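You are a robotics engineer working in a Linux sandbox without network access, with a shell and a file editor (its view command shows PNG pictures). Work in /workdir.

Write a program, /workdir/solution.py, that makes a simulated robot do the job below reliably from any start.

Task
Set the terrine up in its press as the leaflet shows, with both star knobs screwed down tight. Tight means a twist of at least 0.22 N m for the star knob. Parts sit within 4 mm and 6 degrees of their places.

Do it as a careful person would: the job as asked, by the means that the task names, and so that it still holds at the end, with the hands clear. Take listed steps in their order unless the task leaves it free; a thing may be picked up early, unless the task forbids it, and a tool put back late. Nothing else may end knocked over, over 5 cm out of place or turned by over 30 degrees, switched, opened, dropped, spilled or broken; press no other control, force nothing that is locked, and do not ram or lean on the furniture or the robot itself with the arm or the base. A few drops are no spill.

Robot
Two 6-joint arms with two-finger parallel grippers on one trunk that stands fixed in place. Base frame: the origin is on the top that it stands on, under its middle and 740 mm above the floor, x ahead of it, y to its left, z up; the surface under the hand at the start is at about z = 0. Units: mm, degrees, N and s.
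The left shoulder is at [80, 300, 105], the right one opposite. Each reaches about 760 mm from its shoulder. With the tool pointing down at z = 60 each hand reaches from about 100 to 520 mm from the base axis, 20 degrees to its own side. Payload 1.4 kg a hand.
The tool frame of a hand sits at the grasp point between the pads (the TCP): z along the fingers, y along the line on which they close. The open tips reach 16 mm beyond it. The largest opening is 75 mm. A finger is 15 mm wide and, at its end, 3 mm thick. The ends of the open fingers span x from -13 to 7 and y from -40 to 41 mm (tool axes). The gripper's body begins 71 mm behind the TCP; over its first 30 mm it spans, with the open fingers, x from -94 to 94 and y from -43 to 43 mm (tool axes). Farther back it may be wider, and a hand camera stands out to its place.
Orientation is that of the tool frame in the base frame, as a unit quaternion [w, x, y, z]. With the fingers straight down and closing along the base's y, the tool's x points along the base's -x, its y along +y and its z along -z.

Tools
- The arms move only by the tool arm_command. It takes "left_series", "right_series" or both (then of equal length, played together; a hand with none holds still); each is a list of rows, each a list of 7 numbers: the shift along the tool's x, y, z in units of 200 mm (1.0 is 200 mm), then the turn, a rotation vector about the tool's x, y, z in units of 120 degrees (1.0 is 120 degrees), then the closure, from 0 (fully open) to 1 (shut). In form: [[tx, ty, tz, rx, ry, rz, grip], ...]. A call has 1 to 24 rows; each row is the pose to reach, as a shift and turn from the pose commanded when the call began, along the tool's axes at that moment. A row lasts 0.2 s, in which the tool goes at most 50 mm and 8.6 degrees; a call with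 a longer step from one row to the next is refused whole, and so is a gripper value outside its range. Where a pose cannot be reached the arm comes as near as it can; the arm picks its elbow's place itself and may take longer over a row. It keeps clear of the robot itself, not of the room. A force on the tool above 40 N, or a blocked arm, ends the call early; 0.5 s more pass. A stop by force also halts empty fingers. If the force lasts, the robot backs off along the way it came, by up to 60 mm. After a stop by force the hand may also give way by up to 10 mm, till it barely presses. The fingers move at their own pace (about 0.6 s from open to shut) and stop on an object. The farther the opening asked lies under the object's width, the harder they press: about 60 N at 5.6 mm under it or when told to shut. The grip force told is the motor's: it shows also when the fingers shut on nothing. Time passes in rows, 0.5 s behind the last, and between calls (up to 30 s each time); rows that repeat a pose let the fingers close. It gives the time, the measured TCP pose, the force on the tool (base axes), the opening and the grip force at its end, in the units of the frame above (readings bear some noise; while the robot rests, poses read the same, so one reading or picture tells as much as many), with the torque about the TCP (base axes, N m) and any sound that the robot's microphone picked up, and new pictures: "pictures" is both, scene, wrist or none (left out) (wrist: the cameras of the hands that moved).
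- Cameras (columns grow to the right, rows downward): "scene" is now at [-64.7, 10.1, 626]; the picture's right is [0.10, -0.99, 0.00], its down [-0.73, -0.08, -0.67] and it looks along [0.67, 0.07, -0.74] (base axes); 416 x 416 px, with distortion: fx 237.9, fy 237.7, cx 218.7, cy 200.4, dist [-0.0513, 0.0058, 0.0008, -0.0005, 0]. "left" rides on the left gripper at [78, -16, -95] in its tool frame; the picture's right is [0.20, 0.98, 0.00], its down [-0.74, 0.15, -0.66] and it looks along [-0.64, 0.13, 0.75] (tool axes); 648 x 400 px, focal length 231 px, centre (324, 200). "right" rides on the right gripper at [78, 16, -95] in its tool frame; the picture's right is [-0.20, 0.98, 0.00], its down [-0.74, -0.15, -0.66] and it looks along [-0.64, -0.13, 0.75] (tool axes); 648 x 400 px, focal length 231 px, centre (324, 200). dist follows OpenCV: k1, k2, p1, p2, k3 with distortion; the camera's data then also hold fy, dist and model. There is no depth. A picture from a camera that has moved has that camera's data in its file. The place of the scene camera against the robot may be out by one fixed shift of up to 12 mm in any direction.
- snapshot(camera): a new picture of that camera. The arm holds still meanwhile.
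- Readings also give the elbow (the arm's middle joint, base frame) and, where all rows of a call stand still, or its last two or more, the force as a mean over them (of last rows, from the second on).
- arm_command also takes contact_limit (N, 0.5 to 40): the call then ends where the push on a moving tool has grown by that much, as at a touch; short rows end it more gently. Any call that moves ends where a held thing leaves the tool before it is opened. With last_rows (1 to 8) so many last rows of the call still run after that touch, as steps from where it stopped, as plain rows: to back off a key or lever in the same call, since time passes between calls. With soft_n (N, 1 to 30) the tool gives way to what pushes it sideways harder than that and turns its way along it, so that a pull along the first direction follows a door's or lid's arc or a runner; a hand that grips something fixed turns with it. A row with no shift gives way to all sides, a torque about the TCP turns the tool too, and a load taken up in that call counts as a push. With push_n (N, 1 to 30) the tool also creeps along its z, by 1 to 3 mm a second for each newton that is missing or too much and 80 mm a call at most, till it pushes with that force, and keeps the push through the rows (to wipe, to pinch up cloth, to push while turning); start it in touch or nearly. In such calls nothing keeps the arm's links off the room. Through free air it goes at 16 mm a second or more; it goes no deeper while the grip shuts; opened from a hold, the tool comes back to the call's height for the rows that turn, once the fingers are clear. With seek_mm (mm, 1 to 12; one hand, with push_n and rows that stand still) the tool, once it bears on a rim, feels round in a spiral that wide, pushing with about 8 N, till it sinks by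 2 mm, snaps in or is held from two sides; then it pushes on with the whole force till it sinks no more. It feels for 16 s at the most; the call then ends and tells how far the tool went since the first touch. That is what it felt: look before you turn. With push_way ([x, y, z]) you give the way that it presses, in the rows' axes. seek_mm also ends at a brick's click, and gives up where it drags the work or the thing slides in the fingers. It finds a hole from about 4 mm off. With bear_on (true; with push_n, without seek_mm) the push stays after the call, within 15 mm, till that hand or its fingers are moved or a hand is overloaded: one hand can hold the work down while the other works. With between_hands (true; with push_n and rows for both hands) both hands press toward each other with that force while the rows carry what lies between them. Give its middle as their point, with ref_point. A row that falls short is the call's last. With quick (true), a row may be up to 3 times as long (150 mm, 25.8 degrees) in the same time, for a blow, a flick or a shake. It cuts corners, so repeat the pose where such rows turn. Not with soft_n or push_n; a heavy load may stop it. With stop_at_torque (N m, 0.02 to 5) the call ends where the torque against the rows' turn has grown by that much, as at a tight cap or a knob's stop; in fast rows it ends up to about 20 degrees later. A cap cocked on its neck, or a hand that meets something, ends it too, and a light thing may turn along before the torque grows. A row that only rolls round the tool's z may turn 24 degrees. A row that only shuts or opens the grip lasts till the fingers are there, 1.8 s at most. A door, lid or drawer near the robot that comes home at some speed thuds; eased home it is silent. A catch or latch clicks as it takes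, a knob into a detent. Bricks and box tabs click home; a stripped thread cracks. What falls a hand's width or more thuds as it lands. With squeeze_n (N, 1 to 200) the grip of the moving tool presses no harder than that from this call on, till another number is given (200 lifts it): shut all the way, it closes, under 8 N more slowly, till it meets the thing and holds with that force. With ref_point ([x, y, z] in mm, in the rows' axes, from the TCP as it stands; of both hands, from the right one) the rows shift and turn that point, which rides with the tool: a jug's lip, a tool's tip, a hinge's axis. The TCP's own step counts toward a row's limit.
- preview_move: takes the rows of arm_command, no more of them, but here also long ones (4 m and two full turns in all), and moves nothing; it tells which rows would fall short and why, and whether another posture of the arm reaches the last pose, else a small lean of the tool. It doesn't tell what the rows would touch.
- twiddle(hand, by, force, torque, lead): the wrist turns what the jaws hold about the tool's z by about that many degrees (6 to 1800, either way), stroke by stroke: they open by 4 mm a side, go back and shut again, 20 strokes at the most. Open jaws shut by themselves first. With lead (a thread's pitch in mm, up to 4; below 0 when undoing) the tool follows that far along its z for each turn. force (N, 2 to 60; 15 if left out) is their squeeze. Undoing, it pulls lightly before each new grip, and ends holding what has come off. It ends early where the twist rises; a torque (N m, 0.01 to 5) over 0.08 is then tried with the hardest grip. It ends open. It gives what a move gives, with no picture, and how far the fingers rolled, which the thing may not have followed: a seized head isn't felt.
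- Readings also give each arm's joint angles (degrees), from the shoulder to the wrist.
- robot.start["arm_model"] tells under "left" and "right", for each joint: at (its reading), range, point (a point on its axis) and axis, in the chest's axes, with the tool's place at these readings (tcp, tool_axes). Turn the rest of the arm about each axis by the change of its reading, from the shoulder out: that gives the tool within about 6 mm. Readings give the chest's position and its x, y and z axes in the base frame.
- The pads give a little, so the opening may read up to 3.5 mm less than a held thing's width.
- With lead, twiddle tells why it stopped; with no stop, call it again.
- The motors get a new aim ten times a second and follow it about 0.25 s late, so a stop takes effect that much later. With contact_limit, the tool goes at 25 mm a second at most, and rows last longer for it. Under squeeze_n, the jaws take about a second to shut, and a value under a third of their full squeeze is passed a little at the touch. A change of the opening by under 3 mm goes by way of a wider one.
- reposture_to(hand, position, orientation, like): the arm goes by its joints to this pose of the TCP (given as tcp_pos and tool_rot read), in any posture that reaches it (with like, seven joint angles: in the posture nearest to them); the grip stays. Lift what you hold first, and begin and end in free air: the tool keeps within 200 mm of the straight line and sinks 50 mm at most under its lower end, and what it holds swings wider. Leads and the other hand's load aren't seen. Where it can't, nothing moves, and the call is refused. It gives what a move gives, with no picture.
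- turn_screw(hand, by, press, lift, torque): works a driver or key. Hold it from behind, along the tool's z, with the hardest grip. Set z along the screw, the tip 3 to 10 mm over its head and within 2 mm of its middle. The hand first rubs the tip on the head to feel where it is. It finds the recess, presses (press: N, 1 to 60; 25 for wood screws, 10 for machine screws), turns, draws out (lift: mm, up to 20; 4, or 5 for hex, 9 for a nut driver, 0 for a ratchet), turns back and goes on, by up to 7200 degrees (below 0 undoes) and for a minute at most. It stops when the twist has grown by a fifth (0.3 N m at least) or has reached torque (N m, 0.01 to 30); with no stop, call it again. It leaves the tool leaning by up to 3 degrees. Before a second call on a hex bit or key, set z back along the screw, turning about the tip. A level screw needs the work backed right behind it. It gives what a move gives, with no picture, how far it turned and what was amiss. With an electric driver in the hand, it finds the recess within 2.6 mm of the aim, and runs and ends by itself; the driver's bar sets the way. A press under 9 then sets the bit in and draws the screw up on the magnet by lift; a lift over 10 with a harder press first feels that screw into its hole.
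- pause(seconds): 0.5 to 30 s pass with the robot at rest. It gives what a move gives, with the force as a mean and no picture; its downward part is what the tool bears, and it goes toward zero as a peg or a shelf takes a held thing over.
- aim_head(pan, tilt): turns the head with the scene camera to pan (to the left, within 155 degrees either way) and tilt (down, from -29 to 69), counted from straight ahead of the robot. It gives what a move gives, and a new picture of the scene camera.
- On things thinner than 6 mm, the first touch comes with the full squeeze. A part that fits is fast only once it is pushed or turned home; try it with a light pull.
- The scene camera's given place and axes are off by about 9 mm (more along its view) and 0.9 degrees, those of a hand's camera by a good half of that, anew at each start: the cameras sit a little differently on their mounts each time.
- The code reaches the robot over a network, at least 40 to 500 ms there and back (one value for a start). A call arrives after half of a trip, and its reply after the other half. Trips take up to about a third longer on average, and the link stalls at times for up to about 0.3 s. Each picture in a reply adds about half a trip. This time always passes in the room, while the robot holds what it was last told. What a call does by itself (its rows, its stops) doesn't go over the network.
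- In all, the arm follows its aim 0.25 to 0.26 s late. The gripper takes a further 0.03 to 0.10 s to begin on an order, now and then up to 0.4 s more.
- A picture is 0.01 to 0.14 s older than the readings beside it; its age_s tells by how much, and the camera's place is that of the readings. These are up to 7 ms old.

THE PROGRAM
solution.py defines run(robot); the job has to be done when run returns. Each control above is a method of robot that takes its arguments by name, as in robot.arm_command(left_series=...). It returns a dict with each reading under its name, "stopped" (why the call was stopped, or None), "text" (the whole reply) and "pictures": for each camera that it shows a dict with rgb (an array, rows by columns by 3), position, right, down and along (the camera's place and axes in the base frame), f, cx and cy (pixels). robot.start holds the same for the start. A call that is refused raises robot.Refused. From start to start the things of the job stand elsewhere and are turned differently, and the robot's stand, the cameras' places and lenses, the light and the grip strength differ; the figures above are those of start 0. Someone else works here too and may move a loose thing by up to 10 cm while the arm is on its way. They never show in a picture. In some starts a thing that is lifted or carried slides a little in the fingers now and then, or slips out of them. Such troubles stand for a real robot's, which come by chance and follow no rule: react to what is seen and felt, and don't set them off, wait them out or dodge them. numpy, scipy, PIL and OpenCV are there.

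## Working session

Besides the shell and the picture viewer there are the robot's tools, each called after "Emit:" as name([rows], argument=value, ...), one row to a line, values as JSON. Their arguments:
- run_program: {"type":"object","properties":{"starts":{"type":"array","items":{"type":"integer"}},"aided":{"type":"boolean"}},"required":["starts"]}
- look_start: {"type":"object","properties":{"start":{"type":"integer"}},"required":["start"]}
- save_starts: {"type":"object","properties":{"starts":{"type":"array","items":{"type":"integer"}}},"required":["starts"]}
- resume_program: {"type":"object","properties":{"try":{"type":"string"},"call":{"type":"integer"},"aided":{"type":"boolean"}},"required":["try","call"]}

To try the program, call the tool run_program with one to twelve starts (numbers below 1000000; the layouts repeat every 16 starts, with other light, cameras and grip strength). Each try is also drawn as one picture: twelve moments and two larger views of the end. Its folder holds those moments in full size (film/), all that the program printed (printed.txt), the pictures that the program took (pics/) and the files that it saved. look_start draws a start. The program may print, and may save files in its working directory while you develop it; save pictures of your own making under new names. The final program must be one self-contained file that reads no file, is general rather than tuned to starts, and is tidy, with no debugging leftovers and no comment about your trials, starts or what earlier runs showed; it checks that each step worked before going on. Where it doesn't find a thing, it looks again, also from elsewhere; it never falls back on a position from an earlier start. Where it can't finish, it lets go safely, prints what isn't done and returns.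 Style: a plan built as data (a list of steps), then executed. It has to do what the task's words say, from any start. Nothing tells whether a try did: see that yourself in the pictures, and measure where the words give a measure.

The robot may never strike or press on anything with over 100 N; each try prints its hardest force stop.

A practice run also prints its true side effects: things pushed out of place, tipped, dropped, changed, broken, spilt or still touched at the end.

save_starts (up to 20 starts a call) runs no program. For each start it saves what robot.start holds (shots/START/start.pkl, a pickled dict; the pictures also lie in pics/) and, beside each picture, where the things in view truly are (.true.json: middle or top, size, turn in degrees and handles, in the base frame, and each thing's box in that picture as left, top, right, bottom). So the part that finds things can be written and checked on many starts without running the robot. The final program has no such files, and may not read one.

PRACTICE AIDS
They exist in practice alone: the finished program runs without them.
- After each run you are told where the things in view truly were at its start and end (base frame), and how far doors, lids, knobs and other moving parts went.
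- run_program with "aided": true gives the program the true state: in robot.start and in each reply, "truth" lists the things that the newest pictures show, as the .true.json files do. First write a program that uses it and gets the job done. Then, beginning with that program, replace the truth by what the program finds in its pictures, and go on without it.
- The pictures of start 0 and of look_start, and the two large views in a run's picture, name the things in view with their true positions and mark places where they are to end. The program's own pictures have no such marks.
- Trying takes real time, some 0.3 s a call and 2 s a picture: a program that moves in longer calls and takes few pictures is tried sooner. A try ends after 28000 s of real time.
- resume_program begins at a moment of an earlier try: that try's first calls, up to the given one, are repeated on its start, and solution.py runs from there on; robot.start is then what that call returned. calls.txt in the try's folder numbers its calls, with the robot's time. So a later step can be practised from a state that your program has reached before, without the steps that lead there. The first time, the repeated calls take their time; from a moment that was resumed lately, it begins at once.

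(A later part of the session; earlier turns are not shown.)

```bash
cd /workdir && sed -n 307,392p runs/023_start60/say.txt | grep -vE "obs (left|right|head) press|mv " | cut -c1-220 | head -40; echo; sed -n 279,364p runs/023_start62/say.txt | grep -vE "obs (left|right|head) press|mv " | cut -c1-220 | head -40; cat dev/t2.py
```

```text
[232] STRESS drop block [ 425.8 -133.5   40.7] share 1.0
[234] PRINT To place the block: stress drop.
[241] ADOPT block 1.27 (array([235., -93.,  -0.]), -180, 0) 1.79[235 -93   0] 1.73[235 -93   0] 1.72[235 -93   0] 1.62[234 -93   0] 1.62[235 -93   0]
[241]    obs head block OK s0.97 l35 [ 0.2 -0.1 -0.  -0.   0.  -0. ] at [234.8 -92.9  20. ] err [ 3.8 -0.9 -0. ] yaw -5.0 tilt 0
[241]    obs head block OK s0.97 l40 [-0.1  0.1  0.  -0.   0.   0. ] at [234.9 -93.   20. ] err [ 3.9 -1.  -0. ] yaw -5.0 tilt 0
[241]    obs head block OK s0.97 l36 [ 0.1 -0.  -0.   0.   0.   0. ] at [234.8 -92.9  20. ] err [ 3.8 -0.9 -0. ] yaw -5.0 tilt 0
[241] ADOPT block 1.27 (array([ 477.2, -112.1,   12.2]), -106, 90) 1.35[ 477 -112   12] 1.34[ 478 -113   12] 1.33[ 478 -112   12] 1.22[ 440 -124   12] 1.10[ 257 -105   12]
[241]    obs head block OK s0.95 l32 [ 0.  -0.1  0.   0.  -0.  -0. ] at [ 458.2 -118.4   12.2] err [ 5.2 -1.4 -0.8] yaw 5.0 tilt 90
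[241]    obs head block OK s0.97 l38 [ 0.  0.  0.  0. -0. -0.] at [ 458.2 -118.4   12.2] err [ 5.2 -1.4 -0.8] yaw 2.8 tilt 90
[241]    obs head block OK s0.96 l34 [ 0.  -0.   0.1 -0.1 -0.  -0. ] at [ 458.1 -118.5   12.2] err [ 5.1 -1.5 -0.8] yaw 3.9 tilt 90
[241] ADOPT bar 1.27 (array([297.5,  85.8,  -0. ]), -87, 0) 1.83[298  86   0] 1.82[297  86   0] 1.82[297  86   0] 1.68[295  85   4] 1.68[295  85   4]
[241]    obs head bar OK s0.96 l201 [-0.1 -0.2  0.   0.   0.   0.1] at [297.4  85.8   6. ] err [ 3.4 -0.2 -0. ] yaw 0.3 tilt 0
[241]    obs head bar OK s0.97 l210 [ 0.1  0.1  0.  -0.   0.  -0.1] at [297.4  85.8   6. ] err [ 3.4 -0.2  0. ] yaw 0.3 tilt 0
[241]    obs head bar OK s0.97 l242 [-0.1  0.   0.  -0.   0.  -0.1] at [297.4  85.8   6. ] err [ 3.4 -0.2  0. ] yaw 0.2 tilt 0
[241] CHOOSE block 15.2 ('left', (0, 0, 14, 0), array([ -21.2,   -8.8, -133.6])) 0.1s
[241] CHOOSE block inf None 0.1s
[245]    obs left fingers* OK s0.89 l803 [-6.9  0.1  2.8 -0.6 -0.7 -0.3] at [365.2 205.9 194.8]
[255]    obs left block OK s0.95 l140 [ 1.4 -0.   0.2  0.  -0.1 -0.1] at [234.6 -93.   20. ] err [ 3.6 -1.   0. ] yaw -5.0 tilt 0
[257]    obs left block OK s0.96 l159 [-0.1 -0.3  0.6  0.1  0.   0. ] at [234.6 -93.   20. ] err [ 3.6 -1.   0. ] yaw -4.9 tilt 0
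[263]    obs left block* OK s0.98 l84 [-0.2  0.2  1.4  0.1  0.1  0. ] at [235.3 -91.7  45.3] err [ 5.3 -0.7  2.3] yaw -4.1 tilt 1
[265]    obs left plate OK s0.80 l753 [ 0.7 -0.3  0.2  0.1  0.1 -0.1] wide s0.80 at [408.1  84.5  78. ] err [ 4.1  0.5 -0. ] yaw -0.0 tilt 0
[265]    obs left block* OK s0.89 l84 [ 0.2 -0.2  0.2 -0.1 -0.1 -0. ] at [405.6  35.6 110. ] err [ 5.6 -0.4 -0. ] yaw -4.6 tilt 0
[267]    obs left plate OK s0.78 l768 [ 0.3 -0.1 -0.2  0.1 -0.1 -0.1] wide s0.78 at [408.1  84.3  77.9] err [ 4.1  0.3 -0.1] yaw -0.1 tilt 0
[267]    obs left block* OK s0.93 l84 [ 0.2 -0.1  0.1 -0.  -0.1 -0. ] at [406.6  36.  102. ] err [ 5.6 -1.  -1. ] yaw -4.9 tilt 0
[278]    obs left plate OK s0.80 l690 [ 0.2  0.1  0.2  0.   0.  -0.1] wide s0.80 at [408.1  84.2  77.9] err [ 4.1  0.2 -0.1] yaw -0.2 tilt 0
[278]    obs left block OK s0.91 l100 [ 0.6  0.2 -0.4  0.3  0.  -0. ] at [406.2  35.2  89.1] err [ 5.2 -0.8 -0.9] yaw -5.2 tilt 0
[278]    SEAT block True [-47.1   0.4  69.1] yaw 104.4 tilt 0.3
[278] CHOOSE block inf None 0.1s
[278] RELAY inf (array([210.,  90.]), 0) 0.9s
[278] CHOOSE block inf None 0.0s
[278] RELAY inf (array([ 180., -360.]), 0) 0.9s
[278] CHOOSE block inf None 0.1s
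[278] RELAY inf (array([ 480., -270.]), 0) 0.9s
[278] PRINT To place the block: the block cannot be brought to its place.
[281] CHOOSE block inf None 0.0s
[281] RELAY inf (array([ 390., -210.]), 0) 0.8s
[281] CHOOSE block inf None 0.0s
[281] RELAY inf (array([ 150., -240.]), 0) 0.9s
[281] CHOOSE block inf None 0.0s
[281] RELAY inf (array([360., 300.]), 0) 0.8s

[184] STRESS drop block [ 209.6 -190.3   43.2] share 1.0
[186] PRINT To place the block: stress drop.
[193] ADOPT block 1.27 (array([ 401.8, -174.9,   -0. ]), 180, 0) 1.65[ 402 -175    0] 1.62[ 401 -175    0] 1.61[ 401 -175    0] 1.61[ 401 -174    0] 1.53[ 401 -175    0]
[193]    obs head block OK s0.95 l30 [ 0.4 -0.2 -0.  -0.   0.  -0. ] at [ 401.4 -174.7   20. ] err [ 7.4  2.3 -0. ] yaw 3.0 tilt 0
[193]    obs head block OK s0.97 l36 [-0.1  0.   0.   0.   0.  -0. ] at [ 401.4 -174.7   20. ] err [ 7.4  2.3 -0. ] yaw 3.0 tilt 0
[193]    obs head block OK s0.96 l29 [ 0.2 -0.1 -0.   0.   0.  -0. ] at [ 401.3 -174.7   20. ] err [ 7.3  2.3 -0. ] yaw 3.0 tilt 0
[193] ADOPT block 1.27 (array([ 214.4, -216.5,   12.2]), 119, 90) 1.37[ 214 -217   12] 1.35[ 214 -216   12] 1.32[ 214 -216   12] 1.30[ 206 -181   12] 1.30[ 203 -177   12]
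[193]    obs head block OK s0.89 l37 [-0.  -0.3  0.4  0.3 -0.  -0. ] at [ 208.9 -196.9   12.2] err [ 5.9  1.1 -0.8] yaw 4.8 tilt 90
[193]    obs head block OK s0.93 l48 [ 0.   0.1 -0.1 -0.2  0.   0. ] at [ 209.1 -196.9   12.2] err [ 6.1  1.1 -0.8] yaw 2.5 tilt 90
[193]    obs head block OK s0.89 l35 [-0. -0.  0.  0. -0.  0.] at [ 209.1 -196.9   12.2] err [ 6.1  1.1 -0.8] yaw -7.2 tilt 90
[193] ADOPT bar 1.27 (array([ 172.5, -189. ,   -0. ]), -91, 0) 1.80[ 172 -189    0] 1.79[ 172 -189    0] 1.77[ 173 -190    0] 1.66[ 170 -188    6] 1.64[ 170 -188    6]
[193]    obs head bar OK s0.92 l204 [ 0.2 -0.2  0.  -0.  -0.   0. ] at [ 172.3 -189.1    6. ] err [5.3 1.9 0. ] yaw 0.8 tilt 0
[193]    obs head bar OK s0.91 l266 [ 0.2  0.1  0.1 -0.  -0.  -0. ] at [ 172.4 -189.4    6. ] err [5.4 1.6 0. ] yaw 0.8 tilt 0
[193]    obs head bar OK s0.92 l195 [-0.1 -0.   0.  -0.   0.  -0. ] at [ 172.4 -189.3    6. ] err [5.4 1.7 0. ] yaw 0.8 tilt 0
[193] CHOOSE block 15.47 ('right', (0, 0, 14, 0), array([ 21.2,  -8.8, 133.6])) 0.1s
[193] CHOOSE block inf None 0.0s
[197]    obs right fingers* OK s0.91 l927 [ 1.7 -1.1 -6.6 -0.3 -0.8  0.6] at [287.2 -72.6 187.1]
[206]    obs right block OK s0.93 l154 [ 4.1  4.5 -1.9  0.3 -0.4 -0.5] at [ 399.6 -179.3   20. ] err [ 5.6 -2.3 -0. ] yaw 2.5 tilt 0
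[208]    obs right block OK s0.95 l174 [ 1.8 -0.6 -0.2  0.  -0.1 -0.1] at [ 399.2 -179.2   20. ] err [ 5.2 -2.2 -0. ] yaw 2.4 tilt 0
[213]    obs right block* OK s0.85 l102 [ 0.3  0.9  0.5  0.5 -0.1 -0.1] wide s0.84 wide s0.86 wide s0.84 at [ 398.  -181.1   43.6] err [ 4.  -2.1  1.6] yaw 3.2 tilt 1
[215]    obs right plate OK s0.67 l379 [-0.6 -0.3 -0.2  0.  -0.2 -0. ] wide s0.70 at [318.1 103.6  78. ] err [ 5.1  0.6 -0. ] yaw -0.7 tilt 0
[215]    obs right block* OK s0.82 l102 [ 0.3  0.4  0.2  0.2 -0.2 -0. ] wide s0.82 wide s0.83 at [268.3 107.1 111.4] err [6.3 2.1 0.4] yaw 2.3 tilt 0
[217]    obs right plate OK s0.71 l372 [-0.3 -0.2 -0.1  0.   0.1 -0. ] wide s0.72 at [317.8 103.6  78. ] err [ 4.8  0.6 -0. ] yaw -0.8 tilt 0
[217]    obs right block* OK s0.79 l99 [ 0.2  0.1  0.2 -0.  -0.1  0. ] wide s0.81 wide s0.81 at [270.5 107.1 104.3] err [5.5 2.1 0.3] yaw 2.2 tilt 0
[228]    obs right plate OK s0.75 l315 [-0.2  0.   0.1  0.  -0.   0. ] wide s0.75 at [317.7 103.6  78. ] err [4.7 0.6 0. ] yaw -0.8 tilt 0
[228]    obs right block OK s0.86 l113 [ 0.5 -0.5 -0.   0.1  0.3  0. ] at [270.4 107.6  89.6] err [ 5.4  2.6 -0.4] yaw 2.1 tilt 0
[228]    SEAT block True [-47.5   0.3  69.7] yaw -179.3 tilt 0.4
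[228] CHOOSE block inf None 0.0s
[228] RELAY inf (array([390., -90.]), 0) 1.4s
[228] CHOOSE block inf None 0.0s
[228] RELAY inf (array([360., -30.]), 0) 1.3s
[228] CHOOSE block inf None 0.0s
[228] RELAY inf (array([ 300., -150.]), 0) 1.4s
[228] PRINT To place the block: the block cannot be brought to its place.
[231] CHOOSE block inf None 0.0s
[231] RELAY inf (array([420., -90.]), 0) 1.4s
[231] CHOOSE block inf None 0.0s
[231] RELAY inf (array([240.,   0.]), 0) 1.4s
[231] CHOOSE block inf None 0.0s
[231] RELAY inf (array([240., 210.]), 0) 1.3s
from mock import *
PLAN[:]=PLAN[:5]
def extra(s):
    if getattr(s,'laid',0): return
    s.laid=1
    for th in s.things:
        if th.kind=='block':
            sp=shift(*th.pose[:2,3])@turn(Z,np.random.uniform(0,360));rests=[sp@l.rest for l in LOOKS['block'][1:]]
            th.pose=max(rests,key=lambda p:p[:3,2]@((-60,0,620)-p[:3,3]))
Job.extra=extra
np.random.seed(1)
for i in map(int,sys.argv[1:]):
    r=Mock(i);j=r.job=Job(r);j.i=i;t=time.time()
    try: j.run()
    except Exception: print(traceback.format_exc()[-700:])
```

```bash
cd /workdir && cat dev/sv.py dev/mock.py; cat src/f_room.py
```

```text
# first survey, offline, on logged head pictures
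from ov import *
import time
NAMES = {'terrine press': 'press', 'drip tray': 'tray', 'terrine mould': 'mould', 'pressing plate': 'plate', 'bridge bar': 'bar', 'pusher block': 'block', 'star knob': 'knob'}
class R:
    start=pickle.load(open('/workdir/shots/0/start.pkl','rb'))
def survey(E):
    job=Job(R());job.head.wood=E[0]['wood']
    views=[]
    for e in E:
        p=Picture(e['data'],e['wood'])
        for arm,q in zip(job.arms,e['q']):
            arm.q=q
            for hull in arm.hulls(): p.cover(put(inv(job.head.camera(p)),hull),1)
        views.append((job.head,p))
    return job,views
if __name__=='__main__':
  for r in sys.argv[1:]:
    L=load(r);E=[e for e in L if e['kind']=='scene'][:3];job,views=survey(E);f=job.finder;t0=time.process_time();out=[]
    old=f.adopt
    def adopt(thing,finds,least):
        finds=list(finds);ok=old(thing,finds,least)
        if thing.part:
            T=[t for e in E for t in e['truth'] if NAMES.get(t['name'])==thing.kind]
            free=[x for x in finds if not f.taken(thing,x.pose)]
            a=max([x.merit for x in free if x.error[2]<1 and tilt_of(x.pose)<45],default=0);b=max([x.merit for x in free if x.error[2]>1 or tilt_of(x.pose)>45],default=0)
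            d=min(norm(thing.place()[:2,3]-t['centre'][:2]) for t in T) if ok else -1
            out.append('%s %.2f/%.2f%s'%(thing.kind[:2],a,b,' !!' if b>a or d>20 or d<0 else ''))
        return ok
    f.adopt=adopt;f.find_leaflets(views);f.scan(views,SURE)
    print(r[-2:],' '.join(out),'%.0fs'%(time.process_time()-t0),flush=True)
import os;os.environ['OPENBLAS_NUM_THREADS']='1'
import core,pickle,time,sys,json,glob,traceback
from core import *
np.set_printoptions(precision=1, suppress=True, linewidth=200)
NAMES = {'terrine press': 'press', 'drip tray': 'tray', 'terrine mould': 'mould', 'pressing plate': 'plate', 'bridge bar': 'bar', 'pusher block': 'block', 'star knob': 'knob'}
class Mock:
    class Refused(Exception): pass
    def __init__(s,i):
        s.start=pickle.load(open(f'/workdir/shots/{i}/start.pkl','rb'));s.o=dict(s.start);s.calls=s.rows=s.turns=0
        s.M={h:frame(Rotation.from_quat(np.roll(s.o[h+'_tool_rot'],-1)).as_matrix(),s.o[h+'_tcp_pos']) for h in SIDES}
    def arm_command(s,**k):
        s.calls+=1
        for h in SIDES:
            if h+'_series' in k:
                R=np.array(k[h+'_series']);s.rows+=len(R);P=s.M[h]@twist(R[:,:6]*np.repeat([200,120],3));d=untwist(inv(np.concatenate([s.M[h][None],P[:-1]]))@P)
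                if norm(d[:,:3],axis=1).max()>50 or norm(d[:,3:],axis=1).max()>8.6: raise s.Refused('step')
                s.M[h]=P[-1];arm=[a for a in s.job.arms if a.name==h][0]
                q=arm.q
                for qq in backward(SIDES[h],P): qq=qq-arm.sag(qq);q=np.clip(q,qq-deadband(qq),qq+deadband(qq))
                M=forward(SIDES[h],q);s.o[h+'_tcp_pos']=M[:3,3];s.o[h+'_tool_rot']=np.roll(Rotation.from_matrix(M[:3,:3]).as_quat(),1);s.o[h+'_joint angles']=np.insert(q,2,0)
                w=75*(1-R[-1,6]);s.o[h+'_gripper_width']=w if w>0 else arm.grasp.grip.width-0.5
                s.turns+=k.get('squeeze_n',200)<50;s.o[h+'_wrist_torque']=[0,0,0.6*(s.turns%4==3)]
        return dict(s.o,stopped=None,text='')
    def aim_head(s,**k): return s.start
    def reposture_to(s,**k): return dict(s.o,stopped=None,text='')
def layout(i):
    th={}
    for f in glob.glob(f'/workdir/shots/{i}/pics/*.true.json'):
        for t in json.load(open(f))['things']: th[(t['name'],tuple(t['centre']))]=t
    return list(th.values())
def survey(s,step):
    for t in layout(s.i):
        if t['name'] in NAMES:
            th = next((x for x in s.things if x.kind == NAMES[t['name']] and not x.found),None)
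            if th: s.belief.assume(th, shift(*t['centre'][:2],0)@turn(Z,t['yaw']), ON_TABLE)
    for th in s.things:
        if not th.found: s.belief.assume(th,shift(300,-330,0),ON_TABLE)
    if hasattr(s,'extra'): s.extra()
Job.calibrate=lambda s,arm:s.calibrated.add(arm);Job.survey=survey;Job.look=lambda s,arm,*t,**k:[setattr(x,"support",1) or True for x in t];Arm.see_fingers=lambda s:0
_b=Descent.bites;Descent.bites=lambda s:_b(s) or True
Job.sits_well=lambda s,th,step:(setattr(th,'pose',shift(step.x,0,step.height)@turn(Z,180*round(yaw_of(th.pose)/180))),True)[1]
_s=Descent.sinks;Descent.sinks=lambda s:_s(s) or True
def wrap(cls, name, after):
    old = getattr(cls, name)
    def new(s, *a, **k):
        r = old(s, *a, **k); after(s, r, *a, **k); return r
    setattr(cls, name, new)
def tilt(c): return round(np.degrees(np.arccos(-c.reach[2,2])))
wrap(Job,'take',lambda s,r,th,c: print(th.kind,c.arm.name[0],'%.0f/%d'%(c.cost,tilt(c)),end=' | '))
wrap(Planner,'turning',lambda s,c,th: print('turn',c.arm and c.arm.name[0],'%.0f/%d'%(c.cost,c.arm and tilt(c)),end=' | '))
wrap(Planner,'relay',lambda s,r,*a: print('relay %.0f'%r[0],end=' '))
if __name__=='__main__':
  for i in map(int,sys.argv[1:]):
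    r=Mock(i);j=r.job=Job(r);j.i=i;t=time.time()
    try: j.run()
    except Exception: print(traceback.format_exc()[-700:])
    print('== start',i,'calls',r.calls,'rows',r.rows,'cpu %.0f'%(time.time()-t),flush=True)


# ---------------------------------------------------------------- keeping clear

FREE = 45.0  # a clearance that is as good as any
CELL = 4.0
MAP = np.stack(np.meshgrid(np.arange(-60, 800, CELL), np.arange(-800, 800, CELL), 0, indexing="ij"), -1)[:, :, 0]
CLUTTER_HEIGHT = 100.0  # how tall unknown things are taken to be
POLE = Shape([prism(48, 48, 48, 0, 25), prism(30, 30, 30, 0, 560)], [(circle(1), 0, DARK, FAR)])
ARM_FOOT = Shape([prism(38, 100, 10, 0, 6), prism(50, 50, 50, 0, 150)], [(circle(1), 0, DARK, FAR)])
ARM_POST = Shape([prism(75, 75, 75, 0, 460)], [(circle(1), 0, DARK, FAR)])


class Room:
    """The obstacles, and ways between them."""

    def __init__(self, things):
        self.things, self.clutter = things, np.full(MAP.shape[:2], 200.0)

    def note_clutter(self, taken):
        """Takes in on which cells of the map something unknown stands."""
        self.clutter = CELL * (ndimage.distance_transform_edt(~taken) - ndimage.distance_transform_edt(taken))

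    def clutter_gaps(self, points, radii):
        """The gaps to the unknown things.  Their height is a guess, so they are shunned but never bar the way."""
        cells = np.clip(((points - MAP[0, 0])[..., :2] / CELL).round().astype(int), 0, np.array(MAP.shape[:2]) - 1)
        beside = self.clutter[cells[..., 0], cells[..., 1]] + points[..., 2] / 6
        gaps = np.maximum(beside, points[..., 2] - CLUTTER_HEIGHT) - radii
        return np.maximum(gaps, np.clip(6.5 + gaps / 15, 3.5, 7))

    def clearance(self, arm, points, radii, skip=(), table=True):
        """The least gap between a set of balls and the room, for each set."""
        flat = points.reshape(-1, 3)
        gaps = np.minimum(flat[:, 2] if table else np.inf, np.full(len(flat), 200.0))
        solids = [(thing.shape, thing.place()) for thing in self.things
                  if (thing.found or thing.kind == "press") and not thing.held and thing not in skip]
        solids += [(POLE, np.eye(4)), (ARM_FOOT, shift(60, 300 * arm.side)), (ARM_POST, shift(50, -310 * arm.side))]
        for shape, pose in solids:
            local = put(inv(pose), flat)
            near = (abs(local - (0, 0, shape.height / 2)) < np.r_[shape.half, shape.height / 2] + 80).all(1)
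            gaps[near] = np.minimum(gaps[near], shape.distance(local[near]))
        gaps = np.minimum(gaps.reshape(points.shape[:-1]) - radii, self.clutter_gaps(points, radii))
        return np.minimum(gaps.min(-1), FREE)

    def gaps(self, arm, q, opening, load=None, skip=()):
        return self.clearance(arm, *arm.balls(q, opening, load), skip)

    def rate(self, arm, tools, opening, skip, give, slack=0):
        """The cost of each row of tool poses: infinite out of reach or in collision, high close to either.

        give tells for each pose of a row by how much it may ask for more than the wrist's limit.
        Postures at which the arm has once fallen short are shunned.
        """
        q = arm.solve(tools)
        room = leeway(q - np.outer(give, np.eye(6)[3])).min(-1) + slack
        cost, able = np.full(room.shape, np.inf), room > 2.5
        if able.any():
            gap = self.gaps(arm, q[able], opening, skip=skip).min(-1) + slack
            cost[able] = np.where(gap > 3, 60 / np.maximum(gap, 3) + 40 / room[able], np.inf)
        for barred in arm.barred:
            cost += 30 * (abs(q - barred).max(-1) < 15).any(-1)
        return cost + 0.5 * np.maximum(q[..., 3].max(-1) - HIGHEST[3], 0)

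    def leg_costs(self, arm, starts, goals, floor):
        """The cost of going straight, by the joints, from each start to its goal."""
        starts, goals = np.broadcast_arrays(starts, goals)
        sweep = (abs(goals - starts) * (8, 8, 6, 4, 3, 2.5)).max(-1)
        q = np.linspace(starts, goals, 3 + int(sweep.max() / 18))
        points, radii = arm.balls(q, max(arm.width, arm.opening), arm.load)
        gaps = self.clearance(arm, points, radii)
        pain = 1 + 25 * (1 - gaps / FREE) ** 3
        if arm.load:
            pain += (tilt_of(arm.tool(q) @ arm.load.pose) / arm.load.part.lean) ** 2
        steps = norm(np.diff(points, axis=0), axis=-1).max(-1)
        cost = ((pain[1:] + pain[:-1]) / 2 * steps).sum(0)
        return np.where((gaps.min(0) < floor) | (leeway(q[1:-1]).min(0) < -2), np.inf, cost)

    def way_points(self, arm, q, spread, floor):
        """Postures above or inward of q that can be reached straight from it, with the cost of that."""
        count = 30
        raised = shift(*(RANDOM.normal(size=(2, count)) * 25 * spread), RANDOM.uniform(15, 130, count)) @ arm.tool(q)
        bends = RANDOM.uniform((-8, -35, -20, -22, -8, -15), (8, 3, 20, 8, 8, 15), (count, 6)) * spread
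        bends[:, 3] -= bends[:, 1] + bends[:, 2]
        posts = np.vstack([arm.solve(raised), q + bends, np.r_[q[0], READY[1:5], q[5]]])
        posts = np.vstack([q, posts[leeway(posts) > 1]])
        costs = self.leg_costs(arm, q, posts, floor)
        merit = costs + 25 * (FREE - self.gaps(arm, posts, max(arm.width, arm.opening), arm.load))
        merit -= 2 * np.minimum(arm.tool(posts)[:, 2, 3], 230) * RANDOM.uniform(0, 3, len(posts))
        best = np.r_[0, 1 + np.argsort(merit[1:])[:6]]
        return posts[best], costs[best]

    def travel(self, arm, goal):
        """Takes the arm to the joint angles of the goal, slowly where it is close to something."""
        opening, corners = max(arm.width, arm.opening), None
        floor = min(6, self.gaps(arm, np.array([arm.q, goal]), opening, arm.load).min() - 1.5)
        for spread in (1, 1, 1.5, 1.5, 2, 2, 2.5, 2.5):
            (outs, out_costs), (ins, in_costs) = (self.way_points(arm, q, spread, floor) for q in (arm.q, goal))
            costs = out_costs[:, None] + self.leg_costs(arm, outs[:, None], ins, floor) + in_costs
            if np.isfinite(costs.min()):
                i, j = np.unravel_index(costs.argmin(), costs.shape)
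                corners = [arm.q, outs[i], ins[j], goal]
                break
        if corners is None:
            raise Trouble(f"no free way for the {arm.name} arm")
        fine = np.vstack([np.linspace(a, b, 2 + int(abs(b - a).max() * 3)) for a, b in zip(corners, corners[1:])])
        points, radii = arm.balls(fine, opening, arm.load)
        gaps = ndimage.minimum_filter1d(self.clearance(arm, points, radii), 15)
        pace = np.clip(gaps * 0.9, 8, 30 if arm.load else 40)
        rows = np.r_[0, np.cumsum(norm(np.diff(points, axis=0), axis=-1).max(-1) / pace[1:])]
        marks = np.searchsorted(rows, np.linspace(0, rows[-1], 2 + int(rows[-1]))[1:-1])
        arm.follow(np.vstack([fine[marks], goal]), 44)
```

```bash
cd /workdir && cat src/e_arm.py src/a_geometry.py
```

```text
# ---------------------------------------------------------------- the robot

WIDEST = 75.0
# An arm's errors: the joints' zero points, their passing wobble, the camera's mount and the arm's foot.
ZEROS, WOBBLE, MOUNT, FOOT = slice(0, 6), slice(6, 12), slice(12, 18), slice(18, 24)
WOBBLE_SIZE = np.array([0.15, 0.13, 0.16, 0.22, 0.16, 0.16])
ARM_ERROR_SIZE = np.r_[1, 1, 1.2, 2.4, 2.2, 2.2, WOBBLE_SIZE, 5, 5, 6, 0.45, 0.45, 0.45, 3, 3, 2, 0.3, 0.3, 0.01]
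HEAD_ERROR_SIZE = np.array([6, 6, 9, 0.7, 0.7, 0.7])


class Head:
    """The scene camera."""

    def __init__(self, robot, belief):
        self.robot, self.errors = robot, np.zeros(6)
        self.slot = belief.enlist(self, HEAD_ERROR_SIZE)
        self.wood = wood_colour(robot.start["pictures"]["scene"]["rgb"])

    def correct(self, change):
        self.errors += change

    def camera(self, picture, change=NO_CHANGE):
        return picture.pose @ twist(self.errors + change[..., self.slot])

    def snap(self, pan, tilt):
        return Picture(self.robot.aim_head(pan=pan, tilt=tilt)["pictures"]["scene"], self.wood)


class Arm:
    """One arm: where it truly is, and moves that make up for its joints' friction and sag."""

    def __init__(self, robot, belief, name):
        self.robot, self.belief, self.name, self.side = robot, belief, name, SIDES[name]
        self.slot = belief.enlist(self, ARM_ERROR_SIZE)
        self.unlearn()
        self.wood = wood_colour(robot.start["pictures"][name]["rgb"])
        self.load, self.grasp, self.push, self.opening, self.q = None, None, None, WIDEST, None
        self.read(robot.start)
        self.aim, self.bend, self.opened, self.adrift = self.q, np.zeros(6), WIDEST, False
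        self.fingers, self.mounts, self.barred = Thing(belief, "fingers"), [], []
        self.note_mount(robot.start["pictures"][name])

    @property
    def parked(self):
        return abs(self.q - PARKED).max() < 5

    def correct(self, change):
        self.errors += change

    def unlearn(self):
        self.errors = np.r_[np.zeros(21), 0.4 * self.side, -0.6, 0]
        self.belief.fade(self.slot, 0, ARM_ERROR_SIZE)

    def wobble(self, keep):
        """The joints' passing errors change; this share of them stays."""
        self.errors[WOBBLE] *= keep
        self.belief.fade(self.slot[WOBBLE], keep, WOBBLE_SIZE)

    def foot(self, errors):
        return shoulder(self.side) @ twist(errors[..., FOOT]) @ inv(shoulder(self.side))

    def links(self, q, change=NO_CHANGE):
        errors = self.errors + change[..., self.slot]
        foot = self.foot(errors)
        return [foot @ link for link in links(self.side, q + errors[..., ZEROS] + errors[..., WOBBLE])]

    def tool(self, q):
        """The true pose of the tool when the joints read q."""
        return self.links(q)[2]

    def place(self, change=NO_CHANGE):
        return self.links(self.q, change)[2]

    def solve(self, tool):
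        """What the joints read when the tool truly has this pose."""
        return backward(self.side, inv(self.foot(self.errors)) @ tool) - self.errors[ZEROS] - self.errors[WOBBLE]

    def posture(self, tool):
        """Like solve, but the tool leans outward, about its load, where the wrist's limit asks for that."""
        q = self.solve(tool)
        for _ in range(3):
            excess = np.clip(q[..., 3] - HIGHEST[3] + 1, 0, 20)
            pivot = frame(np.eye(3), (tool @ self.load.pose if self.load else tool)[..., :3, 3])
            pivot = pivot @ turn(Z, -self.side * q[..., 0])
            tool = pivot @ turn(Y, -excess / 1.35) @ inv(pivot) @ tool
            q = self.solve(tool)
        return q

    def note_mount(self, data):
        """Works out where on the tool the pictures' data put the camera."""
        self.mounts.append(put(inv(forward(self.side, self.q)), np.array([data["position"]]))[0])
        self.mount = frame(lens(self.side)[:3, :3], np.median(self.mounts, 0))

    def lens(self, change=NO_CHANGE):
        return self.mount @ twist((self.errors + change[..., self.slot])[..., MOUNT])

    def camera(self, picture, change=NO_CHANGE):
        return self.links(picture.joints, change)[2] @ self.lens(change)

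    def balls(self, q, opening, load=None):
        """The centres and radii of balls round the arm, hand and load."""
        forearm, wrist, tool = self.links(q)
        groups = [(tool, hand_balls(self.side, opening)), (wrist, WRIST_BALLS), (forearm, FOREARM_BALLS)]
        if load:
            groups.append((tool @ load.pose, load.shape.balls() - (0, 0, 0, FINE)))
        return (np.concatenate([put(pose, balls[:, :3]) for pose, balls in groups], -2),
                np.concatenate([balls[:, 3] for _, balls in groups]))

    def hulls(self):
        """Sets of points whose hulls hold the arm."""
        forearm, wrist, tool = self.links(self.q)
        joints = [shift(z=-70) @ shoulder(self.side), shoulder(self.side), forearm, wrist @ shift(z=74),
                  tool @ shift(-20, 0, -110), tool @ shift(-10, 0, -20)]
        balls = [joint[:3, 3] + radius * BALL for joint, radius in zip(joints, (55, 55, 60, 75, 115, 50))]
        return [np.vstack(pair) for pair in zip(balls, balls[1:])]

    def sag(self, q):
        """How far each joint is bent by the load's weight or, with the load set down, by the push."""
        burden = -self.push if self.push is not None else self.load.part.weight if self.load else 0
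        middle = self.load.pose @ shift(z=self.load.shape.height / 2) if self.load else np.eye(4)
        heights = (forward(self.side, q + np.vstack([np.eye(6), np.zeros(6)]) * 0.01) @ middle)[:, 2, 3]
        return burden * (heights[:6] - heights[6]) / np.radians(10) / STIFFNESS

    def read(self, reply):
        joints = np.array(reply[self.name + "_joint angles"])[[0, 1, 3, 4, 5, 6]]
        told = Rotation.from_quat(np.roll(reply[self.name + "_tool_rot"], -1))
        rotation = Rotation.concatenate([told, Rotation.from_matrix(forward(self.side, joints)[:3, :3])]).mean()
        q = backward(self.side, frame(rotation.as_matrix(), reply[self.name + "_tcp_pos"]))
        if self.q is not None:
            way = abs(q - self.q).max()
            self.wobble(np.exp(-way / 25 - min(way, 0.5) / 4))
        self.q, self.width, self.reply = q, reply[self.name + "_gripper_width"], reply

    def command(self, aims, **options):
        """Plays the joint angles as rows; a new opening of the fingers comes first."""
        if self.opening != self.opened:
            aims, self.opened = [self.aim, *aims], self.opening
        for first in range(0, len(aims), 24):
            some = np.array(aims[first:first + 24])
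            rows = untwist(inv(forward(self.side, self.aim)) @ forward(self.side, some)) / np.repeat([200, 120], 3)
            rows = np.c_[rows.round(7), np.full(len(rows), 1 - self.opening / WIDEST)].tolist()
            try:
                reply = self.robot.arm_command(**{self.name + "_series": rows}, **options)
            except self.robot.Refused as refusal:
                raise Trouble(f"the {self.name} arm refused a move: {refusal}") from None
            self.read(reply)
            self.aim = some[-1]
            if reply["stopped"] or "out of reach" in reply["text"]:
                self.aim, self.bend = self.q, np.zeros(6)
                if not reply["stopped"]:
                    self.barred.append(self.q)
                elif "left the tool" in reply["stopped"]:
                    self.drop()
                raise Trouble(f"the {self.name} arm stopped: {reply['stopped'] or 'out of reach'}")

    def take_aim(self):
        """A stop leaves open what the robot is aiming at; a move to a given pose settles that.  For free air only."""
        tool = forward(self.side, self.aim)
        with suppress(self.robot.Refused):
            self.read(self.robot.reposture_to(
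                hand=self.name, position=tool[:3, 3].tolist(), like=np.insert(self.aim, 2, 0).tolist(),
                orientation=np.roll(Rotation.from_matrix(tool[:3, :3]).as_quat(), 1).tolist()))
        self.adrift = False

    def follow(self, path, pace, steady=False, **options):
        """Goes through joint angles, at most pace mm a row, with each joint's aim ahead by its deadband.

        With steady, what the joints lag beyond their deadband now is made up for as well.
        """
        gap = self.aim - self.q - self.bend
        lead = np.clip(gap, -deadband(self.q), deadband(self.q))
        bias, q, aims = (gap - lead) * steady, self.q, [self.aim]
        for goal in path:
            lead, self.bend = np.clip(lead + 5 * (goal - q), -deadband(goal), deadband(goal)), self.sag(goal)
            aim = np.clip(goal + lead + bias + self.bend, LOWEST - (1, 1, 5, 1, 1, 0), HIGHEST + (1, 1, 1, 1, 1, 0))
            poses = forward(self.side, np.linspace(aims[-1], aim, 9))
            steps = 8 * untwist(inv(poses[:-1]) @ poses[1:])
            count = max(norm(steps[:, :3], axis=1).max() / pace, abs(aim - aims[-1]).max() / 12,
                        norm(steps[:, 3:], axis=1).max() / min(8, 2 + pace / 4))
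            aims += list(np.linspace(aims[-1], aim, int(count) + 2)[1:])
            q = goal
        easing = [aims[-1] + (aims[-2] - aims[-1]) * rest for rest in (0.45, 0.15, 0.03, 0)]
        self.command(aims[1:-1] + easing, **options)

    def trace(self, tools, pace, steady=False, **options):
        """Goes through true poses."""
        path = self.posture(tools)
        if leeway(path).min() < -3:
            raise Trouble(f"the {self.name} arm cannot reach that far")
        self.follow(path, pace, steady, **options)

    def glide(self, goal, pace=10, steady=False):
        """Goes straight to a true pose."""
        way = untwist(inv(self.place()) @ goal)
        count = 1 + int(max(norm(way[:3]) / pace, norm(way[3:]) / 5))
        self.trace(self.place() @ twist(np.outer(np.arange(1, count + 1) / count, way)), pace * 2, steady)

    def settle(self, goal, within, tries):
        """Goes to a true pose in free air and closes in on it."""
        goal = self.tool(self.posture(goal))
        for attempt in range(tries):
            miss = self.place()[:3, 3] - goal[:3, 3]
            if norm(miss * (1, 1, 0.35)) < within and norm(untwist(inv(goal) @ self.place())[3:]) < 0.7 * within:
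                return
            self.glide(goal, steady=attempt > 0)

    def grip(self, opening, squeeze=200):
        self.opening = opening
        self.command([self.aim] * 2, squeeze_n=squeeze)

    def holds(self):
        """Whether the fingers are as far apart as the grasp makes them."""
        return max(self.grasp.grip.width - 5, 1) < self.width < self.grasp.grip.width + 4

    def check_slide(self):
        slide = self.grasp.hold @ self.load.pose
        if norm(slide[:3, 3]) > 16 or tilt_of(slide) > 13:
            raise Trouble(f"the {self.load.kind} has slid in the fingers")

    def overhang(self):
        """How far the finger tips seem to stand out below the load."""
        return max(0, -put(inv(self.load.pose), FINGER_TIP)[:, 2].min())

    def drop(self):
        """Notes that the load is gone."""
        if self.load:
            self.load.forget()
        self.load = None

    def lower_load(self):
        """Goes straight down till the load rests on something, so that it can be let go."""
        with suppress(Trouble):
            self.trace(shift(z=-np.arange(3, self.place()[2, 3] + 3, 3)) @ self.place(), 5, contact_limit=12)
        self.drop()

    def relax(self):
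        """Stops pushing or pulling on whatever the hand touches."""
        self.push, self.bend = None, np.zeros(6)
        self.command(np.linspace(self.aim, self.q, 4)[1:])

    def snap(self):
        picture = Picture(self.robot.snapshot(camera=self.name)["pictures"][self.name], self.wood)
        self.note_mount(picture.data)
        self.q = picture.joints = backward(self.side, picture.pose @ inv(self.mount))
        back = inv(self.lens())
        for finger, corners in product(ENDS, FINGER_HULLS):
            picture.cover(put(back, (corners + (0, self.width / 2, 0)) * (1, finger, 1)), 3)
        picture.cover(put(back, PALM_HULL), 3)
        return picture

    def see_fingers(self):
        """Learns how the camera sits on the hand from a picture of the empty fingers."""
        picture, self.fingers.shape = self.snap(), Fingers(self.side, self.width)
        picture.covered[:] = 0
        self.belief.assume(self.fingers, np.eye(4), (0.2, 0.1, 0.2, 0.1, 0.1, 0.1), self)
        self.belief.observe(self, picture, self.fingers)
"""Sets a terrine up in its press: tray, mould, plate, two blocks, bar and two star knobs.

The head camera finds the parts.  The hand cameras measure them against models of their edges, and a
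Kalman filter turns these measurements into the places of the parts and the errors of the arms.
Lengths are in mm, angles in degrees, and poses are 4 x 4 matrices in the base frame.
"""
from collections import namedtuple
from contextlib import suppress
from copy import copy, deepcopy
from itertools import product

import cv2
import numpy as np
from scipy import ndimage
from scipy.spatial.transform import Rotation


class Trouble(Exception):
    """An action did not work out; the step may try again."""


# ---------------------------------------------------------------- geometry

X, Y, Z = 0, 1, 2
norm = np.linalg.norm


def frame(rotation, place):
    pose = np.zeros(np.broadcast_shapes(np.shape(rotation)[:-2], np.shape(place)[:-1]) + (4, 4))
    pose[..., :3, :3], pose[..., :3, 3], pose[..., 3, 3] = rotation, place, 1
    return pose


def shift(x=0, y=0, z=0):
    return frame(np.eye(3), np.stack(np.broadcast_arrays(x, y, z), -1))


def turn(axis, angle):
    pose = np.tile(np.eye(4), np.shape(angle) + (1, 1))
    i, j = (axis + 1) % 3, (axis + 2) % 3
    pose[..., i, i] = pose[..., j, j] = np.cos(np.radians(angle))
    pose[..., j, i] = np.sin(np.radians(angle))
    pose[..., i, j] = -pose[..., j, i]
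    return pose


def inv(pose):
    back = np.swapaxes(pose[..., :3, :3], -1, -2)
    return frame(back, -(back @ pose[..., :3, 3:])[..., 0])


def twist(six):
    """The pose that a shift and a rotation vector describe."""
    six = np.asarray(six, float)
    return frame(Rotation.from_rotvec(six[..., 3:], degrees=True).as_matrix(), six[..., :3])


def untwist(pose):
    return np.concatenate([pose[..., :3, 3], Rotation.from_matrix(pose[..., :3, :3]).as_rotvec(degrees=True)], -1)


def put(pose, points):
    return points @ np.swapaxes(pose[..., :3, :3], -1, -2) + pose[..., None, :3, 3]


def scatter(pose, sizes):
    """The covariance, in the axes of a pose, of shifts and turns of these sizes along and about the outer axes."""
    axes = np.kron(np.eye(2), pose[:3, :3].T)
    return (axes * np.square(sizes)) @ axes.T


def yaw_of(pose):
    return np.degrees(np.arctan2(pose[1, 0], pose[0, 0]))


def tilt_of(pose):
    """How far the z axis of a pose leans from upright."""
    return np.degrees(np.arccos(np.clip(pose[..., 2, 2], -1, 1)))


def upright(pose, height):
    return shift(*pose[:2, 3], height) @ turn(Z, yaw_of(pose))


# ---------------------------------------------------------------- the arms' build

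SIDES = {"left": 1, "right": -1}
LOWEST = np.array([-148, -88, 22, -88, 2, -118.0])
HIGHEST = np.array([148, 118, 175, 88, 178, 118.0])
UPPER_ARM, FOREARM, FOREARM_BEND = 264.0, np.hypot(245, 60), np.degrees(np.arctan2(60, 245))
DOWN = turn(Y, 180)
WRIST_TO_TOOL = DOWN @ shift(44, 0, 166.3)
PARKED = np.array([-138, 15, 72, 85, 90, 0.0])
READY = np.array([0, -5, 72, 85, 90, 0.0])
STIFFNESS = np.array([1.4, 1.4, 1.4, 0.17, 0.17, 0.17])  # N m per degree


def shoulder(side):
    return shift(60, 300 * side, 105)


def lens(side):
    """The hand camera's place in the tool frame, by design."""
    axes = [[0.2029 * side, -0.7386, -0.643], [0.9792, 0.1523 * side, 0.1336 * side], [0, -0.6567, 0.7541]]
    return frame(Rotation.from_matrix(axes).as_matrix(), [77.9, -16.1 * side, -95])


def links(side, q):
    """The frames of forearm, wrist and tool at the joint angles q."""
    upper = shoulder(side) @ turn(Z, -side * q[..., 0]) @ shift(20) @ turn(Y, q[..., 1])
    forearm = upper @ shift(z=UPPER_ARM) @ turn(Y, q[..., 2] - 90)
    wrist = forearm @ shift(245, 0, 60) @ turn(Y, q[..., 3] - 90) @ shift(z=-74)
    return forearm, wrist, wrist @ turn(X, side * (q[..., 4] - 90)) @ turn(Z, side * q[..., 5]) @ WRIST_TO_TOOL


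def forward(side, q):
    return links(side, q)[2]


def backward(side, tool):
    """The joint angles for a tool pose; out of reach, they break the joints' limits."""
    wrist = inv(shoulder(side)) @ tool @ inv(WRIST_TO_TOOL)
    swing = np.degrees(np.arctan2(wrist[..., 1, 3], wrist[..., 0, 3]))
    wrist = turn(Z, -swing) @ wrist
    pitch = np.arctan2(wrist[..., 0, 2], wrist[..., 2, 2])
    lean = np.degrees(np.arcsin(np.clip(-wrist[..., 1, 2], -1, 1)))
    roll = np.degrees(np.arctan2(wrist[..., 1, 0], wrist[..., 1, 1]))
    out, up = wrist[..., 0, 3] - 20 + 74 * np.sin(pitch), wrist[..., 2, 3] + 74 * np.cos(pitch)
    span = np.hypot(out, up)
    rise = np.arccos(np.clip((UPPER_ARM ** 2 + span ** 2 - FOREARM ** 2) / (2 * UPPER_ARM * span), -1, 1))
    bend = np.arccos(np.clip((span ** 2 - UPPER_ARM ** 2 - FOREARM ** 2) / (2 * UPPER_ARM * FOREARM), -1, 1))
    lift, elbow = np.degrees(np.arctan2(out, up) - rise), np.degrees(bend) + FOREARM_BEND
    return np.stack([-side * swing, lift, elbow, np.degrees(pitch) + 180 - lift - elbow,
                     90 + side * lean, side * roll], -1)


def outreach(q):
    """How far the wrist is from the arm's upright axis."""
    out = 20 + UPPER_ARM * np.sin(np.radians(q[..., 1])) - 74 * np.sin(np.radians(q[..., 1:4].sum(-1) - 180))
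    return out + FOREARM * np.sin(np.radians(q[..., 1] + q[..., 2] - FOREARM_BEND))


def leeway(q):
    """Degrees left to the nearest limit; a wrist close to the arm's own axis counts as one."""
    return np.minimum(np.minimum(q - LOWEST, HIGHEST - q).min(-1), (outreach(q) - 70) / 5)


def deadband(q):
    """How far friction keeps each joint behind its aim; the shoulder's grows with its burden."""
    return np.array([0.22, 0.1 + 0.0017 * outreach(q), 0.55, 0.5, 0.48, 0.4])


# Outlines of the left hand's shut fingers as its camera sees them; the right hand is their mirror image.
FINGER_OUTLINES = (
    (-1, [(-61.44, -3.62, -49.2), (-16.78, -0.47, 0.65), (-2.16, -0.04, 13.51), (6.47, -0.35, 15.39),
          (6.66, -2.75, 15.73), (7.05, -7.51, -12.07), (6.92, -25.25, -54.24), (6.75, -25.31, -62.06),
          (-41.59, -24.98, -62.1)]),
    (1, [(5.3, 24.22, -68.56), (6.12, 23.55, -49.12), (6.78, 7.37, -11.61), (6.94, 2.64, 15.53),
         (5.63, 0.37, 16.02), (-6.98, -0.14, 12.63), (-50.03, 2.18, -36.74), (7.97, -35.47, -64.38),
         (-13.44, -35.88, -65.01)]))
FINGER_HULLS = (
    np.array([(7, 0, 16), (7, 3, 16), (-2, 0, 15), (-8, 0, 12), (-18, 0, 0), (7, 7.5, -12), (-30, 7, -14)]),
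    np.array([(7, 0, -12), (7, 7.5, -12), (-30, 0, -14), (7, 0, -70), (7, 26, -54), (7, 26, -70), (-62, 0, -50),
              (-94, 0, -62), (-94, 26, -70)]))
PALM_HULL = np.array(list(product((-94, 8), (-48, 48), (-64, -95))))
FINGER_TIP = np.array([[7, 0, 16], [-2, 0, 15], [-8, 0, 11.5], [-17, 0, 0.5]])
FINGER_BALLS = np.array([
    (5, 1.5, 14, 2), (-1, 1.5, 13, 2), (-7, 2, 9, 2), (4, 2.5, 5, 3), (-5, 2.5, 1, 3), (-14, 2.5, -1, 3),
    (2, 4, -10, 5), (-11, 4, -11, 5), (-23, 4, -13, 5), (0, 7, -26, 8), (-17, 7, -27, 8), (-34, 6, -28, 7),
    (-3, 12, -46, 13), (-26, 12, -47, 13), (-50, 10, -49, 11), (-70, 10, -57, 11), (-86, 10, -64, 10)])
HAND_BALLS = np.array([(x, y, -83, 17) for x in (-82, -57, -32, -8) for y in (-31, 0, 31)]
                      + [(-44, 0, z, 33) for z in (-112, -140, -170)]
                      + [(90, -18, -111, 24), (58, -12, -116, 16), (30, -6, -121, 16), (2, 0, -126, 16)])
WRIST_BALLS = np.array([(0, 0, 0, 40), (0, 0, 74, 42), (68, 0, 0, 40), (40, 0, 50, 35)])
FOREARM_BALLS = np.array([(x, 0, 60, 38) for x in (50, 100, 150, 200)] + [(0, 0, 0, 50)])
BALL = np.array([way / norm(way) for way in product((-1, 0, 1), repeat=3) if any(way)])
FINE = 4.0  # balls round what is placed finely, the fingers and their load, count as so much smaller


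def hand_balls(side, opening):
    fingers = [(FINGER_BALLS + (0, opening / 2, 0, -FINE)) * (1, s, 1, 1) for s in (-1, 1)]
    return np.vstack(fingers + [HAND_BALLS * (1, side, 1, 1)])
```

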